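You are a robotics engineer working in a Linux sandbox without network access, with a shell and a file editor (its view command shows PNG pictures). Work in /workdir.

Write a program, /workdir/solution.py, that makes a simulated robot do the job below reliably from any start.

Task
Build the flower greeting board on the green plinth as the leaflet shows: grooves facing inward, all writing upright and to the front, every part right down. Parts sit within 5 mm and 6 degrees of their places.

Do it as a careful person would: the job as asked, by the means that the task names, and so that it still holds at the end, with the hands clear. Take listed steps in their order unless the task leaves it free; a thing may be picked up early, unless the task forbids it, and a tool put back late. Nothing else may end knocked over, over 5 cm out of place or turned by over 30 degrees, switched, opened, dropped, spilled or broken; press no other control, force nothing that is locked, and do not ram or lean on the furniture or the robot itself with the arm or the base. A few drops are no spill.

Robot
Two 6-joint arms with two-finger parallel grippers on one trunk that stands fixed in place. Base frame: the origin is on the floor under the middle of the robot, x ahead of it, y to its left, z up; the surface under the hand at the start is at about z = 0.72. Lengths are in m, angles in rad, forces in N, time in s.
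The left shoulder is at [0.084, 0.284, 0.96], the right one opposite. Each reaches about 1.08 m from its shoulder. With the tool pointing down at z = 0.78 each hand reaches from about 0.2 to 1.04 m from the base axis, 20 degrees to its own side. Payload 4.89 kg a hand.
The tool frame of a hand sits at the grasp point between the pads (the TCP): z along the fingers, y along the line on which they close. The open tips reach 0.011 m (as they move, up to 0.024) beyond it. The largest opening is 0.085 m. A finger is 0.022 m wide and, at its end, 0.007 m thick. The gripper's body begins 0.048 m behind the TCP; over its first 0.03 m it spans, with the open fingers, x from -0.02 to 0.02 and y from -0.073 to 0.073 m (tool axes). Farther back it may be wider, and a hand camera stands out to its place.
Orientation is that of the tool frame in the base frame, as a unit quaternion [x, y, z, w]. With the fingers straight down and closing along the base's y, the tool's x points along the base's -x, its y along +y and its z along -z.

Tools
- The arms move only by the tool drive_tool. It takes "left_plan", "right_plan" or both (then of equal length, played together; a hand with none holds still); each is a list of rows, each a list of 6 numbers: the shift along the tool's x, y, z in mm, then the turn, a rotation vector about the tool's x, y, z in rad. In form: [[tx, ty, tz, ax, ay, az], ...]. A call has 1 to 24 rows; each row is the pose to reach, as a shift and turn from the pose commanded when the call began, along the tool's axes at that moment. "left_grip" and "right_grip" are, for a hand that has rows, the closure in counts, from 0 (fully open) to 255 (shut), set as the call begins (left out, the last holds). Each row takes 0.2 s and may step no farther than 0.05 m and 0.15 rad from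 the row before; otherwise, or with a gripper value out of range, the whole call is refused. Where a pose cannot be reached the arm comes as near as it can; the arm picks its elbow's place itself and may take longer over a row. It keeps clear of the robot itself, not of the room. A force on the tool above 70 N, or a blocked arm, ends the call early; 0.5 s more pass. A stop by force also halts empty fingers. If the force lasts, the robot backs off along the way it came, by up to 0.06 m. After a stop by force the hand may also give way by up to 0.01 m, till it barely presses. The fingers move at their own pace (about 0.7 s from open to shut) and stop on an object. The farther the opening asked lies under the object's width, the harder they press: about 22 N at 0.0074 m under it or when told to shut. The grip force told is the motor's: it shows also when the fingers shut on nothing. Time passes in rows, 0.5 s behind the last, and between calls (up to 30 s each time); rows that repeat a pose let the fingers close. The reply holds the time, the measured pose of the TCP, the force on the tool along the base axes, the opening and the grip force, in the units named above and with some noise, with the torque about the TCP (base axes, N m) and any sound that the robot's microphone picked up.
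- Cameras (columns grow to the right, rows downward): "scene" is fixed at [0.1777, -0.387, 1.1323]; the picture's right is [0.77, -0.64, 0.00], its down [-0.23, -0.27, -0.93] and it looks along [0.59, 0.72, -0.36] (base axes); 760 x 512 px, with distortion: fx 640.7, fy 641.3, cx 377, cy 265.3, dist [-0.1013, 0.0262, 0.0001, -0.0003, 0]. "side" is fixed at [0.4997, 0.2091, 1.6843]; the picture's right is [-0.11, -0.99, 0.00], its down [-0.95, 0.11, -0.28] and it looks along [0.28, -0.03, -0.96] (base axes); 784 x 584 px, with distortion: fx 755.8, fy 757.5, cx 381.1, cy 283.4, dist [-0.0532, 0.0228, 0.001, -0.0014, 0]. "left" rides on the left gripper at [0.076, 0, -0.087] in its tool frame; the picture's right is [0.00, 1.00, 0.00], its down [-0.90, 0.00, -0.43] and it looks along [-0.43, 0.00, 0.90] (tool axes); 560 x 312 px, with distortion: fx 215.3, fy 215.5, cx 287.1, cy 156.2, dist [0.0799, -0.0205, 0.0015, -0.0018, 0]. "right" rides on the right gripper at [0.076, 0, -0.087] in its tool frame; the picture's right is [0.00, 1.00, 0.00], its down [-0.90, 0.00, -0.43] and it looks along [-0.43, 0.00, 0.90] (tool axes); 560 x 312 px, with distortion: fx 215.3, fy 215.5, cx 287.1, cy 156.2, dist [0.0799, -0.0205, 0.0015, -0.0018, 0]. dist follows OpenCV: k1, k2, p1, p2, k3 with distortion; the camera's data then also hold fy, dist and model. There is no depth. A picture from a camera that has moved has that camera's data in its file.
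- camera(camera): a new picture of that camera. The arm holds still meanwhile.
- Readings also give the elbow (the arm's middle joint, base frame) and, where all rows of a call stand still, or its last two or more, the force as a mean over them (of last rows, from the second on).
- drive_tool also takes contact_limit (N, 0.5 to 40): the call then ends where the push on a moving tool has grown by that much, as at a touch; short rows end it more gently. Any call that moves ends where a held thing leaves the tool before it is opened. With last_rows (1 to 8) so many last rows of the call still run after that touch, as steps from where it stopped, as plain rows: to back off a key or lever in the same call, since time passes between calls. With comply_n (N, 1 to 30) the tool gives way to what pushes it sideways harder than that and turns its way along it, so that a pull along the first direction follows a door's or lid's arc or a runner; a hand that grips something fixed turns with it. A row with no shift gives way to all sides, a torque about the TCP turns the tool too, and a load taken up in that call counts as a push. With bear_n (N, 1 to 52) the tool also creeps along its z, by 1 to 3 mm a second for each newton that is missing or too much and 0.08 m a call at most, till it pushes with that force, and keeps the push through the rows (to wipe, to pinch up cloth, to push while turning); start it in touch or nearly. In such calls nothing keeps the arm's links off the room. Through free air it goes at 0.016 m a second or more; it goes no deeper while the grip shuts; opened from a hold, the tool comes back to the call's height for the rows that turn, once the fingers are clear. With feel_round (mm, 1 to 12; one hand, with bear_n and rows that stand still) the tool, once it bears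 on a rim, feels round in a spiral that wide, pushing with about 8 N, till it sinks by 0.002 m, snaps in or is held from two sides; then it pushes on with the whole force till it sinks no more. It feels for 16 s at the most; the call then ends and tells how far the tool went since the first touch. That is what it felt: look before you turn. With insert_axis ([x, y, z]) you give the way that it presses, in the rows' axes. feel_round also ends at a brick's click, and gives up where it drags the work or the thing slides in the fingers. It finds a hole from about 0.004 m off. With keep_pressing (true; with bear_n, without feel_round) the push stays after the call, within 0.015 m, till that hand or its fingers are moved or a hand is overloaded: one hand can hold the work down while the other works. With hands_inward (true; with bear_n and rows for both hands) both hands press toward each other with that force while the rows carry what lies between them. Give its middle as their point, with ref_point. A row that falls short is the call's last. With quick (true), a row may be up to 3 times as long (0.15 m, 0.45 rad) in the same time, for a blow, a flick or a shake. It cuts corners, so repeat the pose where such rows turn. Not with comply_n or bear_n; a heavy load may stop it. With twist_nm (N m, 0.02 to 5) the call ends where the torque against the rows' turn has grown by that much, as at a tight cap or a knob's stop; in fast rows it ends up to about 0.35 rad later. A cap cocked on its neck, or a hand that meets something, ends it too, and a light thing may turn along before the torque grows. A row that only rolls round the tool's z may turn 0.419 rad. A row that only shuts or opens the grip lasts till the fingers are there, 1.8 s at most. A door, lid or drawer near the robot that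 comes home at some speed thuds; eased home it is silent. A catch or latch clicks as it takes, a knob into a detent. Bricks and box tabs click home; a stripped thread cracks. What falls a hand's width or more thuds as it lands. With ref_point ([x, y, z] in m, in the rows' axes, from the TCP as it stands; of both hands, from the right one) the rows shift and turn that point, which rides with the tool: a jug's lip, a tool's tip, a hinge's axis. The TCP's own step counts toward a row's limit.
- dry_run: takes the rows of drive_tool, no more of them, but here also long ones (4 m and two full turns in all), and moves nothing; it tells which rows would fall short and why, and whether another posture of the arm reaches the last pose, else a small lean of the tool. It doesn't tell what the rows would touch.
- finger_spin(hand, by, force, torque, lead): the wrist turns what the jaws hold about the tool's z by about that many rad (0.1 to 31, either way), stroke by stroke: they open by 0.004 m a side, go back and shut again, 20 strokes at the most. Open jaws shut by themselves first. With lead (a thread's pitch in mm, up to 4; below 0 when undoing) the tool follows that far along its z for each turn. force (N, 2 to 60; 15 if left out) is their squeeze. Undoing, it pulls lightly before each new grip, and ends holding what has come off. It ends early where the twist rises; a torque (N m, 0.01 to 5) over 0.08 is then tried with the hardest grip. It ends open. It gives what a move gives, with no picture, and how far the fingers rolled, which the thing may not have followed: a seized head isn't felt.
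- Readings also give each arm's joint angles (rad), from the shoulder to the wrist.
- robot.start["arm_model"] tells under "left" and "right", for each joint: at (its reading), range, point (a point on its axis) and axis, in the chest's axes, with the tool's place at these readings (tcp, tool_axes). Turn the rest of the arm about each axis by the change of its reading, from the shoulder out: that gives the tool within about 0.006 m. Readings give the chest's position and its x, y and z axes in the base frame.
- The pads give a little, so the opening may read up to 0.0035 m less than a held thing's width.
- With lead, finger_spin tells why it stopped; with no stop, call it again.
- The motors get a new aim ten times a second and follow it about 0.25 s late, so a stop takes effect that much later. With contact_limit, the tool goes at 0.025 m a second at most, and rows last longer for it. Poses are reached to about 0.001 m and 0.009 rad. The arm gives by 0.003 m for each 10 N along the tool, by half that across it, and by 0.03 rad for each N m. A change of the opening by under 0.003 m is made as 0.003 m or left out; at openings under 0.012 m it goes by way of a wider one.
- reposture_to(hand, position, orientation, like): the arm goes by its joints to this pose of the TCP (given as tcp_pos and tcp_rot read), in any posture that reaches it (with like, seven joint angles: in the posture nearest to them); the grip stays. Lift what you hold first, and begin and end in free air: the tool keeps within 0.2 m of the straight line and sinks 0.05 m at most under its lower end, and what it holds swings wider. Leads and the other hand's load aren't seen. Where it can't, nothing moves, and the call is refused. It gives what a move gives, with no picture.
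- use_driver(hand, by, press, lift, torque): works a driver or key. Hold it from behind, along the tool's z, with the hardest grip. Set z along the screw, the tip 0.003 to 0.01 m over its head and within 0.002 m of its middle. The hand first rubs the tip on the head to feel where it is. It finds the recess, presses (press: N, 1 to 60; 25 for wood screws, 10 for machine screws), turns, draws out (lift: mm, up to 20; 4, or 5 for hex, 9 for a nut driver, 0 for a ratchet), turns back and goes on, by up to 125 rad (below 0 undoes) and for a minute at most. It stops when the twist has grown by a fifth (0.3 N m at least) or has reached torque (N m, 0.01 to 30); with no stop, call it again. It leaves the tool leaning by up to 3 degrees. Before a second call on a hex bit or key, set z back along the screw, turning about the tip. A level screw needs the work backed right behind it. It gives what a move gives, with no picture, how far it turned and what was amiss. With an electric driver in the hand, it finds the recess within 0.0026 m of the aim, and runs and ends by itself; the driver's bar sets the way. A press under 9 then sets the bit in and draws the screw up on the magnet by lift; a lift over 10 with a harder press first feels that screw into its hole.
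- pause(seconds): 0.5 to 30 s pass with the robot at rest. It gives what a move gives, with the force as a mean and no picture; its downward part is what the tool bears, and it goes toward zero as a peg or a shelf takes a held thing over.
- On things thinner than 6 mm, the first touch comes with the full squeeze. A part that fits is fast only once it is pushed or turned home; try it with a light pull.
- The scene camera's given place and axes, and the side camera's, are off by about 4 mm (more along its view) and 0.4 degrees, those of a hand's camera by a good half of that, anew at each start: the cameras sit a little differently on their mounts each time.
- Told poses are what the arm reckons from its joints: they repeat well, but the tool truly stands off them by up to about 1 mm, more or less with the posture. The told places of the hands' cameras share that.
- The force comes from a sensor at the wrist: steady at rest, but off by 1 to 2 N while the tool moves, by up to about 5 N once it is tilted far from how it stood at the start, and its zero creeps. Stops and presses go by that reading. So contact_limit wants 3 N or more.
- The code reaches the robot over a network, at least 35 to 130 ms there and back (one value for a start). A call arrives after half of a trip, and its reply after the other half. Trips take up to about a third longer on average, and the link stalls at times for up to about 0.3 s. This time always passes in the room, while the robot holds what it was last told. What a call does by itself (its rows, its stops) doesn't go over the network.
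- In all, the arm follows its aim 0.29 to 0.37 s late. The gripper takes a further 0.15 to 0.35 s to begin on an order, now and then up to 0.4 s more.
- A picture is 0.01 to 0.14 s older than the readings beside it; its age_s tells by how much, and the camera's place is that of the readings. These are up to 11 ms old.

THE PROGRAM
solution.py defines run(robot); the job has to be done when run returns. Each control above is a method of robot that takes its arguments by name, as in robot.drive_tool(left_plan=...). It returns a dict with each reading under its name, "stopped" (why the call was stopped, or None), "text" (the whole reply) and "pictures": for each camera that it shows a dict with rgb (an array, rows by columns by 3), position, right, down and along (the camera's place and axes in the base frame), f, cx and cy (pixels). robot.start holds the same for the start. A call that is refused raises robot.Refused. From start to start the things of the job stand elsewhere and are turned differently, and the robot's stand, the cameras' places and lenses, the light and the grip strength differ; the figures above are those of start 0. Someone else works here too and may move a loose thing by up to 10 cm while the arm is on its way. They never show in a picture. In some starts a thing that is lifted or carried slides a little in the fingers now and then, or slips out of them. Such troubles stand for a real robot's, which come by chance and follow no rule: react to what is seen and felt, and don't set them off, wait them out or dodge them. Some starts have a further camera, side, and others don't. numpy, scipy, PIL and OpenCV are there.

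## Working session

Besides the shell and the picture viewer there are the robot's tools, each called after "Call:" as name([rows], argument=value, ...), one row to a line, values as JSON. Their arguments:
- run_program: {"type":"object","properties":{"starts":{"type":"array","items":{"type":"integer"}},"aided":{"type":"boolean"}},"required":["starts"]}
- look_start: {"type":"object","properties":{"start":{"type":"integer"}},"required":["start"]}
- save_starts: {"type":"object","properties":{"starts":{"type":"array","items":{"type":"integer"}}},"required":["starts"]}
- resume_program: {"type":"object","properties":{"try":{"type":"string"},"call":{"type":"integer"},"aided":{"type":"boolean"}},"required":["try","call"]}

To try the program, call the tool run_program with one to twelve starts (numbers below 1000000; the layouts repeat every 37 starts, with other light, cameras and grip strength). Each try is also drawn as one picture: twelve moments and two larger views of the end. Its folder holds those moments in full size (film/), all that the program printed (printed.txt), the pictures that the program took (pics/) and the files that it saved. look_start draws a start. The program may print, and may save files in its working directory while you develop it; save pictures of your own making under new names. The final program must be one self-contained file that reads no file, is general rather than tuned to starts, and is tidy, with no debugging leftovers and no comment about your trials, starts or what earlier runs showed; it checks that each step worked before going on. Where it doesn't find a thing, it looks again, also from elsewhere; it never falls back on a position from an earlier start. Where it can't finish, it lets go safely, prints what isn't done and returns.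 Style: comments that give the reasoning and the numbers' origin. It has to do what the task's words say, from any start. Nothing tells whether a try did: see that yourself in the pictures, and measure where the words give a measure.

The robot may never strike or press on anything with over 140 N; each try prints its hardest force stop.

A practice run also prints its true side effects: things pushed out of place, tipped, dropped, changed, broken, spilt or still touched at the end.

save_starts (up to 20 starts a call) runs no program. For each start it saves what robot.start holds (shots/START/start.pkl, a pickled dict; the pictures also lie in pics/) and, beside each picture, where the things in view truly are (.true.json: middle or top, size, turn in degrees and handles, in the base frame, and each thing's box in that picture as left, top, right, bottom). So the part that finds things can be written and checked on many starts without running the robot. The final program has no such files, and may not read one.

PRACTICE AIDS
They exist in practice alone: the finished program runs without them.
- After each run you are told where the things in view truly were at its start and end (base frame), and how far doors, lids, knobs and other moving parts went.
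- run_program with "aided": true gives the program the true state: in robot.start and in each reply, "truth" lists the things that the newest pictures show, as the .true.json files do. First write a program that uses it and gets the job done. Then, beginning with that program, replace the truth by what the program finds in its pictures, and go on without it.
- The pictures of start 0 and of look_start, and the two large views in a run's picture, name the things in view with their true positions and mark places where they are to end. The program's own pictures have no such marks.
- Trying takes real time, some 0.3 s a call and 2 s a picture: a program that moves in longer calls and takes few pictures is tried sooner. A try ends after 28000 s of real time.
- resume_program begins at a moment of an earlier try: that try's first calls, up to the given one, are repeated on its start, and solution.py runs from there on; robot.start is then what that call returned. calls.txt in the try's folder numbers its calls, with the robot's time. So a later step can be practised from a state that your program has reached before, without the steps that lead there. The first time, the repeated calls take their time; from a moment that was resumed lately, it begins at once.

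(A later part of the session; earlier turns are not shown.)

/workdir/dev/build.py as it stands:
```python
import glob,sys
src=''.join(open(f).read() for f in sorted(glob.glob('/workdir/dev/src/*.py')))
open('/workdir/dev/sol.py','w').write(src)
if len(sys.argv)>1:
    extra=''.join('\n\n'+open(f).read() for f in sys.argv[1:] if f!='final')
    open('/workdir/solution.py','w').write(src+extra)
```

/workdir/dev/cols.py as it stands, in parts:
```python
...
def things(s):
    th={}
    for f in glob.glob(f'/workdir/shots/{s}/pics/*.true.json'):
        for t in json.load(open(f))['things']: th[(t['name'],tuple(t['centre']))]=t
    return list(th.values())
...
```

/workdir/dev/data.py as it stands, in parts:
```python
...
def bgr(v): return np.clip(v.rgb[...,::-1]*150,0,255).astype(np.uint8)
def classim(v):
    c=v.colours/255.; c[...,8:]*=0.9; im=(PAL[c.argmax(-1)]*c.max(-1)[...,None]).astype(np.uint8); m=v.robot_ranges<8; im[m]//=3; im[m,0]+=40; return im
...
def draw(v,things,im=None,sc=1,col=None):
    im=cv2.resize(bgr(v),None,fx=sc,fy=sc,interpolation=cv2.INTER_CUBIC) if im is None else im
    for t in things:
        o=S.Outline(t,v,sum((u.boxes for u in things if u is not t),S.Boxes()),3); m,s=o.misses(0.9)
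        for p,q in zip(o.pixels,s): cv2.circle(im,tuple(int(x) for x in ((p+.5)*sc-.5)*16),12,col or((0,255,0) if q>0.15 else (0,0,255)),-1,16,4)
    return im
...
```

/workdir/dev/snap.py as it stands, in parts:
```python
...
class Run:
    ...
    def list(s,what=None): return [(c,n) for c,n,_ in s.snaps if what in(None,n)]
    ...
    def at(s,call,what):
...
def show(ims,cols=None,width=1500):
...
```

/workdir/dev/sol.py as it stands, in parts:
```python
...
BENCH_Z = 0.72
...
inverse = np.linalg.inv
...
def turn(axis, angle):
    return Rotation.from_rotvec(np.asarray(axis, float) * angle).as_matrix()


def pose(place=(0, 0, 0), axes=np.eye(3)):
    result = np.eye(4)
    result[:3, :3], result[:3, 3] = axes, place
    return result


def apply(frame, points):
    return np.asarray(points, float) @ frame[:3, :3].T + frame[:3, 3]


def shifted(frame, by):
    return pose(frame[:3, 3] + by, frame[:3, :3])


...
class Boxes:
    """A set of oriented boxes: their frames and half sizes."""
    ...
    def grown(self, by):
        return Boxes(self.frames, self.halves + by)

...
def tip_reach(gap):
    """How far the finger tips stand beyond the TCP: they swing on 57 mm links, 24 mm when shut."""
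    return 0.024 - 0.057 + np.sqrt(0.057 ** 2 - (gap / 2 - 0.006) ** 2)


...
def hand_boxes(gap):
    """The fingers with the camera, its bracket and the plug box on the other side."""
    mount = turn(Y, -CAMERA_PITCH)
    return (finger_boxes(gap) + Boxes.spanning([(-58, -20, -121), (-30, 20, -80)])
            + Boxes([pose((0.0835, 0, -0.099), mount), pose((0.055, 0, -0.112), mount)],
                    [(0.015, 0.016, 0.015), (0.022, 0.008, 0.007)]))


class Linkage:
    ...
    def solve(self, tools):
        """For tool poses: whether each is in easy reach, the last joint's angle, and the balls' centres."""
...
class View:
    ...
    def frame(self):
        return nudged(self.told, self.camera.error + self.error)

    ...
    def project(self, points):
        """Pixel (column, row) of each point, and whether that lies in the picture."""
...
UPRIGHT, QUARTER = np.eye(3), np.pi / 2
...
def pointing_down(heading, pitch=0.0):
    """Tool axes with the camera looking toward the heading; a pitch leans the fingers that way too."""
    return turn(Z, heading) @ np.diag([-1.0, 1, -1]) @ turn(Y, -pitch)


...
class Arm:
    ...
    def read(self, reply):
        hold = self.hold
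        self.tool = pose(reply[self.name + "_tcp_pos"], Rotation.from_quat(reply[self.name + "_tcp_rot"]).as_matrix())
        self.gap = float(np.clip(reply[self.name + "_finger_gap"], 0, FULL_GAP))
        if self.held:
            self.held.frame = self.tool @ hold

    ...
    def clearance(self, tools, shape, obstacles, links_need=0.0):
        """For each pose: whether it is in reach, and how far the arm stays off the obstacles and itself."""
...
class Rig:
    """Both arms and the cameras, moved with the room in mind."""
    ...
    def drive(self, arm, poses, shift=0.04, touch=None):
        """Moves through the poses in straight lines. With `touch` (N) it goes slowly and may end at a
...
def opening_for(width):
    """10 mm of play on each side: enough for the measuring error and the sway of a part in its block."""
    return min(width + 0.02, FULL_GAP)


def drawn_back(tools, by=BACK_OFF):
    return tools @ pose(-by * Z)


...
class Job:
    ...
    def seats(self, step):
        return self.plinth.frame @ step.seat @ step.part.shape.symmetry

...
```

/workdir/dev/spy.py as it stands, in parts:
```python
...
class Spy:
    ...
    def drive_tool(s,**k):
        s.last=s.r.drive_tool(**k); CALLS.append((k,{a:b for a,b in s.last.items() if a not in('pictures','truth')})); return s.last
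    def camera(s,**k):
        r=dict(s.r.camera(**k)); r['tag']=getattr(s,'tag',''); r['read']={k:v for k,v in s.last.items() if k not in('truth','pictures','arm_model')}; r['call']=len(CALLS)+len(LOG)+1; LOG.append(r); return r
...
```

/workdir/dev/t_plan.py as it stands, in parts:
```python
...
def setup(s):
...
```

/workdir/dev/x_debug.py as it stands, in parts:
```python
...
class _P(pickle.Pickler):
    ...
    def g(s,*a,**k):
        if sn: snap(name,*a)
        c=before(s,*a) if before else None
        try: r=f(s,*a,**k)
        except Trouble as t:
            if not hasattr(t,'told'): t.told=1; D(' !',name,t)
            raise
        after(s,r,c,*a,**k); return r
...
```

```bash
cd /workdir/dev; cat > t_why2.py <<'EOF'
from snap import *
def explore(job,step,arm,point,width,card=False):
    room=job.room; seat=job.seats(step)[0]; lift=step.depth+S.HOVER
    leaf=sum((t.boxes for t in room.things if t.shape is S.LEAFLET),S.Boxes()).grown((.002,.002,0)); board=sum((t.boxes for t in room.things if t.shape is not S.LEAFLET and t is not step.part),S.Boxes()).grown((.002,.002,0))
    rng=np.random.default_rng(0); T=[]; 
    for k in range(6000):
        spin=rng.choice([0,np.pi]) if card else rng.uniform(0,2*np.pi); a=rng.uniform(-1.3,1.3); d=rng.choice([.014,.007,.001])
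        R=S.turn(S.Z,spin)@S.turn(S.X,a)@np.array([[0,1,0],[1,0,0],[0,0,-1.]])
        T.append(seat@S.pose(np.array(point)+(d-S.tip_reach(width))*R[:,2],R))
    T=np.array(T); o=S.opening_for(width); good=np.ones(len(T),bool); g={k:np.ones(len(T)) for k in('leaf','board','rest')}
    for gap,back,up in ((width,0,0),(o,0,0),(o,.05,0),(width,0,lift)):
        p=S.pose(up*S.Z)@S.drawn_back(T,back); good&=arm.linkage.solve(p)[0]
        for k,b in (('leaf',leaf),('board',board),('rest',room.walls+room.top+room.clutter)): g[k]=np.minimum(g[k],arm.clearance(p,S.hand_boxes(gap),b,0.01)[1])
    m=np.minimum(np.minimum(g['leaf'],g['board']),g['rest'])
    print(arm.name,'reach',good.sum(),'free',(m>0).sum(),'both',(good&(m>0)).sum())
    for title,sel in (('best reachable',good),('best any',good|True)):
      print(title)
      for i in [i for i in np.argsort(-m) if sel[i]][:6]:
        loc=np.linalg.inv(job.plinth.frame)@T[i]; print(' z',loc[:3,2].round(2),'x',loc[:3,0].round(2),(loc[:3,3]*1e3).round(),good[i],{k:round(v[i]*1e3) for k,v in g.items()})
if __name__=='__main__':
    R=Run('013_start29'); job,args=R.at(351,'attempt'); step=args[0]
    explore(job,step,job.rig.arms[0],(0,0,.042),.034)
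    st=job.steps[6]; explore(job,st,job.rig.arms[0],(0,0,.042),.034)
    st=job.steps[7]; explore(job,st,job.rig.arms[0],(0,0,.031),.064,True)
EOF
python t_why2.py
```

```text
left reach 4074 free 60 both 19
best reachable
 z [-0.41  0.43 -0.81] x [-0.55  0.59  0.59] [-79. -37.  68.] True {'leaf': 9, 'board': 9, 'rest': 30}
 z [-0.42  0.44 -0.8 ] x [-0.55  0.57  0.6 ] [-81. -35.  63.] True {'leaf': 8, 'board': 8, 'rest': 30}
 z [-0.46  0.42 -0.79] x [-0.58  0.53  0.62] [-78. -37.  67.] True {'leaf': 7, 'board': 8, 'rest': 30}
 z [-0.46  0.43 -0.78] x [-0.56  0.53  0.63] [-78. -37.  67.] True {'leaf': 6, 'board': 10, 'rest': 30}
 z [-0.37  0.42 -0.83] x [-0.55  0.62  0.56] [-80. -37.  68.] True {'leaf': 12, 'board': 6, 'rest': 30}
 z [-0.43  0.45 -0.78] x [-0.54  0.57  0.62] [-84. -32.  57.] True {'leaf': 6, 'board': 4, 'rest': 30}
best any
 z [-0.41  0.43 -0.81] x [-0.55  0.59  0.59] [-79. -37.  68.] True {'leaf': 9, 'board': 9, 'rest': 30}
 z [-0.39  0.44 -0.81] x [-0.54  0.61  0.58] [-79. -38.  68.] False {'leaf': 10, 'board': 9, 'rest': 30}
 z [-0.42  0.44 -0.8 ] x [-0.55  0.57  0.6 ] [-81. -35.  63.] True {'leaf': 8, 'board': 8, 'rest': 30}
 z [-0.46  0.42 -0.79] x [-0.58  0.53  0.62] [-78. -37.  67.] True {'leaf': 7, 'board': 8, 'rest': 30}
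 z [-0.46  0.43 -0.78] x [-0.56  0.53  0.63] [-78. -37.  67.] True {'leaf': 6, 'board': 10, 'rest': 30}
 z [-0.37  0.42 -0.83] x [-0.55  0.62  0.56] [-80. -37.  68.] True {'leaf': 12, 'board': 6, 'rest': 30}
left reach 4446 free 46 both 22
best reachable
 z [-0.23  0.33 -0.92] x [ 0.52 -0.75 -0.4 ] [ 93. -35.  70.] True {'leaf': 7, 'board': 9, 'rest': 18}
 z [-0.26  0.32 -0.91] x [ 0.57 -0.7  -0.42] [ 92. -33.  64.] True {'leaf': 10, 'board': 6, 'rest': 11}
 z [-0.17  0.32 -0.93] x [ 0.44 -0.82 -0.36] [ 92. -35.  70.] True {'leaf': 6, 'board': 5, 'rest': 30}
 z [-0.25  0.3  -0.92] x [ 0.59 -0.7  -0.39] [ 92. -33.  65.] True {'leaf': 14, 'board': 5, 'rest': 15}
 z [ 0.41  0.37 -0.83] x [0.62 0.56 0.56] [ 79. -36.  68.] True {'leaf': 23, 'board': 4, 'rest': 30}
 z [-0.27  0.25 -0.93] x [ 0.68 -0.63 -0.36] [ 94. -33.  70.] True {'leaf': 30, 'board': 4, 'rest': 11}
best any
 z [ 0.4   0.42 -0.81] x [0.56 0.59 0.58] [ 79. -37.  68.] False {'leaf': 17, 'board': 8, 'rest': 30}
 z [-0.23  0.33 -0.92] x [ 0.52 -0.75 -0.4 ] [ 93. -35.  70.] True {'leaf': 7, 'board': 9, 'rest': 18}
 z [ 0.43  0.42 -0.8 ] x [0.57 0.56 0.6 ] [ 81. -35.  63.] False {'leaf': 15, 'board': 7, 'rest': 30}
 z [-0.26  0.32 -0.91] x [ 0.57 -0.7  -0.42] [ 92. -33.  64.] True {'leaf': 10, 'board': 6, 'rest': 11}
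 z [ 0.35  0.46 -0.81] x [0.49 0.65 0.58] [ 82. -35.  63.] False {'leaf': 8, 'board': 5, 'rest': 30}
 z [-0.17  0.32 -0.93] x [ 0.44 -0.82 -0.36] [ 92. -35.  70.] True {'leaf': 6, 'board': 5, 'rest': 30}
left reach 1964 free 17 both 0
best reachable
 z [ 0.    0.41 -0.91] x [0.   0.91 0.41] [ -0. -37.  64.] True {'leaf': 16, 'board': -11, 'rest': 30}
 z [ 0.    0.41 -0.91] x [0.   0.91 0.41] [ -0. -37.  64.] True {'leaf': 16, 'board': -11, 'rest': 30}
 z [ 0.    0.41 -0.91] x [0.   0.91 0.41] [ -0. -37.  64.] True {'leaf': 16, 'board': -11, 'rest': 30}
 z [ 0.    0.41 -0.91] x [0.   0.91 0.41] [ -0. -37.  64.] True {'leaf': 16, 'board': -11, 'rest': 30}
 z [ 0.    0.41 -0.91] x [0.   0.91 0.41] [ -0. -37.  64.] True {'leaf': 17, 'board': -12, 'rest': 30}
 z [ 0.    0.41 -0.91] x [0.   0.91 0.41] [ -0. -37.  64.] True {'leaf': 17, 'board': -12, 'rest': 30}
best any
 z [ 0.    0.51 -0.86] x [0.   0.86 0.51] [ -0. -38.  63.] False {'leaf': 3, 'board': 2, 'rest': 30}
 z [ 0.    0.5  -0.86] x [0.   0.86 0.5 ] [ -0. -38.  63.] False {'leaf': 4, 'board': 2, 'rest': 30}
 z [ 0.    0.51 -0.86] x [0.   0.86 0.51] [ -0. -39.  63.] False {'leaf': 2, 'board': 3, 'rest': 30}
 z [ 0.    0.5  -0.86] x [0.   0.86 0.5 ] [ -0. -38.  63.] False {'leaf': 4, 'board': 2, 'rest': 30}
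 z [ 0.    0.51 -0.86] x [0.   0.86 0.51] [ -0. -39.  63.] False {'leaf': 2, 'board': 3, 'rest': 30}
 z [ 0.    0.51 -0.86] x [0.   0.86 0.51] [ -0. -39.  63.] False {'leaf': 2, 'board': 3, 'rest': 30}
```

```bash
cd /workdir/dev; cat cols.py | head -30; cat fake.py; python - <<'EOF'
from cols import things
for s in (23,29,35,8):
    T=things(s); T=T if isinstance(T,list) else list(T.values())
    print(s,[(t['name'],t['centre'],t['yaw']) for t in T if 'leaflet' in t['name'] or 'plinth' in t['name']])
EOF
```

```text
import sys; sys.path.insert(0,'/workdir/dev')
from cam import *
import glob
from scipy.spatial.transform import Rotation as Rot
def things(s):
    th={}
    for f in glob.glob(f'/workdir/shots/{s}/pics/*.true.json'):
        for t in json.load(open(f))['things']: th[(t['name'],tuple(t['centre']))]=t
    return list(th.values())
if __name__=='__main__':
    from mont import mont
    ims=[]
    for s in [1,4,6,9,14,16,21,23,24,27,29,35]:
        ims.append(cv2.imread(f'/workdir/shots/{s}/pics/000_{"left" if s not in (9,23,35) else "right"}.png'))
    mont(ims,3,'/workdir/v.png',0.9)
    for s in range(37):
        th=things(s); st=pickle.load(open(f'/workdir/shots/{s}/start.pkl','rb'))
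        red=[t for t in th if 'red lett' in t['name']][0]; a=red['yaw']+90; R=Rot.from_euler('z',a,degrees=True).as_matrix()
        if s in (0,6,23,32):
            for t in th:
                print(s,t['name'],np.round(R.T@(np.array(t['centre'])-[*red['centre'][:2],0]),3),t['size'],t['yaw']-a,t['tilt']) if s==32 or 'leaf' in t['name'] and 'sleeve' not in t['name'] else None
        b=[t for t in th if 'blue lett' in t['name']][0]; assert b['yaw']==red['yaw'] and b['tilt']==0
    print([(st['pictures']['left']['rgb'].shape[:2],round(st['pictures']['left']['f']),round(st['pictures']['right']['f'])) for st in [pickle.load(open(f'/workdir/shots/{s}/start.pkl','rb')) for s in range(0,37,3)]])
from data import *
class Fake:
    """kinematic stand-in: follows rows, returns start pictures"""
    class Refused(Exception): pass
    def __init__(s,n):
        s.start=pickle.load(open(f'/workdir/shots/{n}/start.pkl','rb')); s.r={k:v for k,v in s.start.items() if k!='pictures'}; s.r['stopped']=None; s.rows=0
    def drive_tool(s,**k):
        for h in S.HANDS:
            if h+'_plan' in k:
                rows=np.array(k[h+'_plan'])*[.001,.001,.001,1,1,1]; assert len(rows)<=24; T=toolof(s.r,h); prev=T; s.rows+=len(rows)
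                for r in rows:
                    n=S.nudged(T,r); d,a=S.apart(prev,n); assert d<=.05 and a<=.15,(d,a); prev=n
                s.r[h+'_tcp_pos']=list(prev[:3,3]); s.r[h+'_tcp_rot']=list(Rot.from_matrix(prev[:3,:3]).as_quat())
                if h+'_grip' in k: s.r[h+'_finger_gap']=.085*(1-k[h+'_grip']/255)
        return dict(s.r)
    def camera(s,camera):
        p=dict(s.start['pictures'][camera])
        if camera in S.HANDS:
            T=toolof(s.r,camera); M=S.inverse(toolof(s.start,camera))
            p['position']=S.apply(T@M,p['position'])
            for k in('right','down','along'): p[k]=(T@M)[:3,:3]@p[k]
        return {'pictures':{camera:p}}
23 [('green plinth', [0.656, -0.453, 0.734], 59.0)]
29 [('green plinth', [0.797, 0.325, 0.734], 96.0)]
35 [('green plinth', [0.589, -0.532, 0.734], 50.0)]
8 [('green plinth', [0.81, 0.113, 0.734], -87.0)]
```

```bash
cd /workdir/dev; python - <<'EOF'
from t_plan import *
for s in range(37):
    job=setup(s); B=np.linalg.inv(job.room.bench); P=B@job.plinth.frame
    T=things(s); lf=[(S.apply(B,t['centre'])[:2]*1e3).round() for t in T if 'leaflet' in t['name']]
    print(s,'bench %.0f'%np.degrees(np.arctan2(*job.room.bench[1::-1,0])),'plinth',(P[:2,3]*1e3).round(),'yaw %.0f'%np.degrees(np.arctan2(P[1,0],P[0,0])),'base',job.plinth.frame[:2,3].round(2),'reach',[round(float(np.hypot(*(job.plinth.frame[:2,3]-a.linkage.base[:2]))),2) for a in job.rig.arms],lf)
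EOF
```

```text
0 bench -90 plinth [320. 210.] yaw 4 base [0.76 0.22] reach [0.73, 0.95] []
1 bench -90 plinth [366. 233.] yaw -2 base [0.83 0.12] reach [0.83, 0.95] [array([250., 418.])]
2 bench -90 plinth [313. 264.] yaw 2 base [0.81 0.18] reach [0.79, 0.96] [array([220., 439.])]
3 bench -90 plinth [339. 239.] yaw 0 base [0.79 0.15] reach [0.78, 0.93] [array([242., 408.])]
4 bench -90 plinth [324. 256.] yaw -4 base [0.86 0.22] reach [0.82, 1.02] []
5 bench -90 plinth [354. 251.] yaw 10 base [0.85 0.14] reach [0.84, 0.97] []
6 bench -45 plinth [303. 229.] yaw 9 base [0.45 0.65] reach [0.46, 1.14] [array([236., 424.])]
7 bench -90 plinth [353. 260.] yaw -5 base [0.81 0.14] reach [0.8, 0.93] []
8 bench -90 plinth [377. 260.] yaw 3 base [0.81 0.11] reach [0.81, 0.92] []
9 bench -135 plinth [389. 240.] yaw -9 base [ 0.84 -0.27] reach [1.05, 0.8] []
10 bench -135 plinth [314. 227.] yaw -2 base [ 0.89 -0.21] reach [1.04, 0.85] []
11 bench -90 plinth [367. 217.] yaw 6 base [0.82 0.12] reach [0.81, 0.93] []
12 bench -90 plinth [330. 212.] yaw 3 base [0.76 0.21] reach [0.73, 0.94] [array([234., 389.])]
13 bench -90 plinth [331. 236.] yaw -16 base [0.79 0.16] reach [0.77, 0.93] []
14 bench -90 plinth [326. 220.] yaw -9 base [0.77 0.16] reach [0.75, 0.92] []
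15 bench -90 plinth [330. 234.] yaw -7 base [0.83 0.26] reach [0.79, 1.03] []
16 bench -90 plinth [337. 250.] yaw -7 base [0.8  0.15] reach [0.79, 0.94] []
17 bench -90 plinth [361. 217.] yaw 7 base [0.77 0.13] reach [0.76, 0.9] []
18 bench -90 plinth [365. 252.] yaw -3 base [0.85 0.18] reach [0.83, 0.99] []
19 bench -90 plinth [391. 218.] yaw -7 base [0.82 0.1 ] reach [0.82, 0.92] []
20 bench -90 plinth [322. 238.] yaw 1 base [0.84 0.17] reach [0.82, 0.98] []
21 bench -90 plinth [379. 260.] yaw 4 base [0.81 0.16] reach [0.79, 0.95] []
22 bench -90 plinth [336. 247.] yaw -8 base [0.85 0.2 ] reach [0.82, 1.0] []
23 bench -135 plinth [297. 234.] yaw -166 base [ 0.66 -0.45] reach [1.06, 0.6] []
24 bench -90 plinth [378. 201.] yaw 7 base [0.75 0.16] reach [0.74, 0.9] []
25 bench -90 plinth [335. 244.] yaw -13 base [0.84 0.16] reach [0.83, 0.97] []
26 bench -90 plinth [323. 239.] yaw -5 base [0.79 0.17] reach [0.77, 0.94] [array([231., 435.])]
27 bench -90 plinth [310. 224.] yaw 6 base [0.77 0.18] reach [0.75, 0.93] []
28 bench -90 plinth [386. 242.] yaw 4 base [0.79 0.1 ] reach [0.8, 0.9] []
29 bench -90 plinth [265. 247.] yaw -174 base [0.8  0.32] reach [0.74, 1.05] []
30 bench -90 plinth [283. 235.] yaw -4 base [0.78 0.21] reach [0.76, 0.96] []
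31 bench -90 plinth [351. 243.] yaw 9 base [0.79 0.14] reach [0.78, 0.92] []
32 bench -135 plinth [314. 240.] yaw 4 base [ 0.65 -0.47] reach [1.07, 0.59] [array([950., 434.])]
33 bench -90 plinth [366. 227.] yaw 6 base [0.83 0.22] reach [0.79, 1.0] []
34 bench -90 plinth [328. 231.] yaw -10 base [0.78 0.16] reach [0.77, 0.93] []
35 bench -135 plinth [400. 243.] yaw -175 base [ 0.59 -0.53] reach [1.09, 0.54] []
36 bench -90 plinth [310. 225.] yaw -5 base [0.82 0.18] reach [0.8, 0.97] []
```

Call:
look_start(start=29)

```text
time_s: 0.0
left_tcp_pos: [0.5319, 0.4407, 0.9933]
left_tcp_rot: [0.0, 1.0, 0.001, 0.0]
left_force: [0.0, 0.0, 0.0]
left_torque: [0.0, 0.0, 0.0]
left_finger_gap: 0.0852
left_finger_force: 0.0
left_joint angles: [-0.332, -0.021, 0.0, 1.984, 1.962, 1.573, -0.332]
left_elbow: [0.0539, 0.4101, 1.3851]
right_tcp_pos: [0.557, -0.062, 1.0573]
right_tcp_rot: [0.0, 1.0, 0.0, 0.0]
right_force: [0.0, 0.0, 0.0]
right_torque: [0.0, 0.0, 0.0]
right_finger_gap: 0.0852
right_finger_force: 0.0
right_joint angles: [0.403, 0.267, 0.0, 1.485, 1.752, 1.571, 0.403]
right_elbow: [0.1601, -0.3698, 1.37]
chest position: [0.0, 0.0002, 0.9599]
chest axes: [[1.0, 0.0, 0.0], [0.0, 1.0, 0.0], [0.0, 0.0, 1.0]]
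pictures: runs/014_start29/pics/000_scene.png, runs/014_start29/pics/000_right.png, runs/014_start29/pics/000_left.png, runs/014_start29/pics/000_side.png
```

View /workdir/runs/014_start29/pics/000_scene.png

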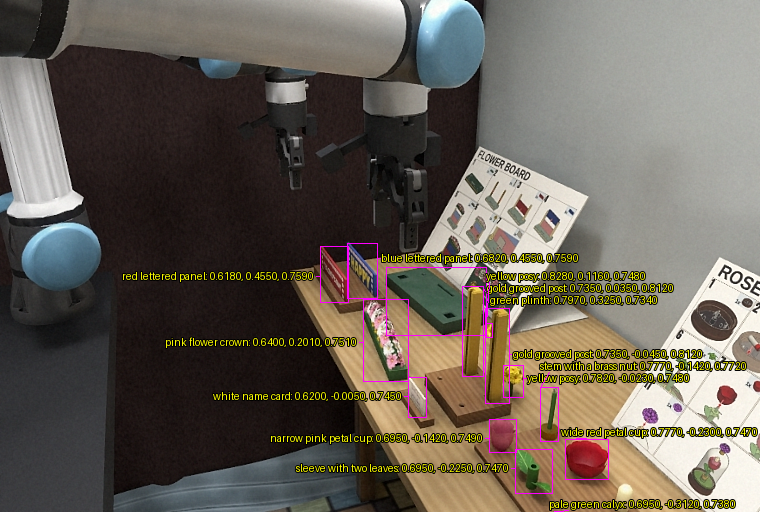

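```bash
cd /workdir/dev; cat > x_push.py <<'EOF'
def run(robot):
    rig=Rig(robot); arm=rig.arms[0]; rig.room.surveyed=0.95
    def tr():
        t=[t for t in robot.camera(camera='scene')['truth'] if 'plinth' in t['name']][0]; print(t['centre'],t['yaw'],t['tilt']); return pose((*t['centre'][:2],BENCH_Z),turn(Z,np.radians(t['yaw'])))
    P=tr()
    tool=P@pose((0,0,.028+tip_reach(.085)),pointing_down(-QUARTER))
    print(np.round(tool,2))
    rig.drive(arm,[shifted(tool,.2*Z-.05*X),shifted(tool,.02*Z)]); P2=tr()
    tool=P2@inverse(P)@tool; rig.drive(arm,[shifted(tool,.02*Z)])
    for n,d in ((10,(-.015,0,0)),(20,(-.015,0,0)),(20,(0,-.055,0))):
        print(rig.drive(arm,[shifted(arm.tool,-.03*Z)],.002,touch=4),arm.tool[:3,3])
        rows=[np.zeros(6)]*5+[np.r_[1000*s*(np.array(d)@arm.tool[:3,:3]),0,0,0] for s in np.linspace(0,1,14)]
        r=robot.drive_tool(left_plan=[list(map(float,x)) for x in rows],bear_n=n); arm.read(r)
        print(n,r['stopped'],r['left_force'],r['left_tcp_pos'],r['left_finger_gap'])
        r=robot.drive_tool(left_plan=[[0,0,-20,0,0,0]]*3); arm.read(r); print(r['left_tcp_pos'],r['left_tcp_rot']); tr()
    rig.drive(arm,[shifted(arm.tool,.1*Z)])
EOF
python build.py x_push.py
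```

```text
(no output)
```

Call:
run_program(starts=[29], aided=true)

```text
start 29: the program ran to its end; ended at 31 s after 17 calls; force stops 0; side effects: none; picture: runs/015_start29/film.png
truly, at the start (base frame, m): green plinth middle [0.797, 0.325, 0.734], turned 96.0 degrees; red lettered panel middle [0.618, 0.455, 0.759], turned -90.0 degrees; blue lettered panel middle [0.682, 0.455, 0.759], turned -90.0 degrees; gold grooved post middle [0.735, 0.035, 0.812], turned -180.0 degrees; yellow posy middle [0.828, 0.116, 0.748], turned 124.0 degrees; gold grooved post middle [0.735, -0.045, 0.812], turned -180.0 degrees; yellow posy middle [0.782, -0.023, 0.748], turned 47.0 degrees; pink flower crown middle [0.64, 0.201, 0.751], turned -98.0 degrees; white name card middle [0.62, -0.005, 0.745], turned -90.0 degrees; narrow pink petal cup middle [0.695, -0.142, 0.749], turned -90.0 degrees; sleeve with two leaves middle [0.695, -0.225, 0.747], turned -90.0 degrees; stem with a brass nut middle [0.777, -0.142, 0.772], turned -90.0 degrees; wide red petal cup middle [0.777, -0.23, 0.747], turned -90.0 degrees; pale green calyx middle [0.695, -0.312, 0.738], turned -90.0 degrees
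truly, at the end (base frame, m): green plinth middle [0.797, 0.324, 0.734], turned 96.0 degrees; red lettered panel middle [0.618, 0.455, 0.759], turned -90.0 degrees; blue lettered panel middle [0.682, 0.455, 0.759], turned -90.0 degrees; gold grooved post middle [0.735, 0.035, 0.812], turned -180.0 degrees; yellow posy middle [0.828, 0.116, 0.748], turned 124.0 degrees; gold grooved post middle [0.735, -0.045, 0.812], turned -180.0 degrees; yellow posy middle [0.782, -0.023, 0.748], turned 47.0 degrees; pink flower crown middle [0.64, 0.201, 0.751], turned -98.0 degrees; white name card middle [0.62, -0.005, 0.745], turned -90.0 degrees; flower board leaflet middle [0.975, 0.366, 0.853], turned -90.0 degrees; narrow pink petal cup middle [0.695, -0.142, 0.749], turned -90.0 degrees; sleeve with two leaves middle [0.695, -0.225, 0.747], turned -90.0 degrees; stem with a brass nut middle [0.777, -0.142, 0.772], turned -90.0 degrees; wide red petal cup middle [0.777, -0.23, 0.747], turned -90.0 degrees; pale green calyx middle [0.695, -0.312, 0.738], turned -90.0 degrees
[0.797, 0.325, 0.734] 96.0 0
[[-0.99 -0.1   0.    0.8 ]
 [-0.1   0.99  0.    0.32]
 [ 0.    0.   -1.    0.76]
 [ 0.    0.    0.    1.  ]]
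[0.797, 0.325, 0.734] 96.0 0
True [0.797  0.3249 0.759 ]
10 None [6.7, -0.5, 11.0] [0.7855, 0.3257, 0.7584] 0.0864
[0.782, 0.3249, 0.7721] [-0.051, 0.999, 0.0, -0.001]
[0.797, 0.325, 0.734] 96.0 0
True [0.7819 0.3248 0.7592]
20 None [10.9, -0.8, 19.0] [0.7725, 0.3255, 0.7568] 0.088
[0.7666, 0.3254, 0.7655] [-0.052, 0.999, 0.0, 0.001]
[0.797, 0.325, 0.734] 96.0 0
True [0.7668 0.3255 0.7589]
20 None [-1.6, 11.8, 19.9] [0.7686, 0.2757, 0.7581] 0.0868
[0.7669, 0.2703, 0.7671] [-0.052, 0.999, 0.002, 0.001]
[0.797, 0.324, 0.734] 96.0 0
```

```bash
cd /workdir/dev; python - <<'EOF'
from snap import *
R=Run('013_start23'); job,args=R.at(85,'gauge'); arm,views=args[:2]; part=arm.held
ims=[]
for v in views:
    v.name=(v.camera.name,v.src)
    if v.camera.name in('left',):
        pts=v.project(part.points)[0]; x0,y0=(pts.min(0)-25).astype(int).clip(0); x1,y1=(pts.max(0)+25).astype(int)
        for im in (cv2.resize(bgr(v),None,fx=4,fy=4,interpolation=cv2.INTER_CUBIC),draw(v,[part],sc=4),cv2.resize(classim(v),None,fx=4,fy=4,interpolation=0)): ims.append(im[4*y0:4*y1,4*x0:4*x1])
show(ims)
EOF
```

```text
(no output)
```

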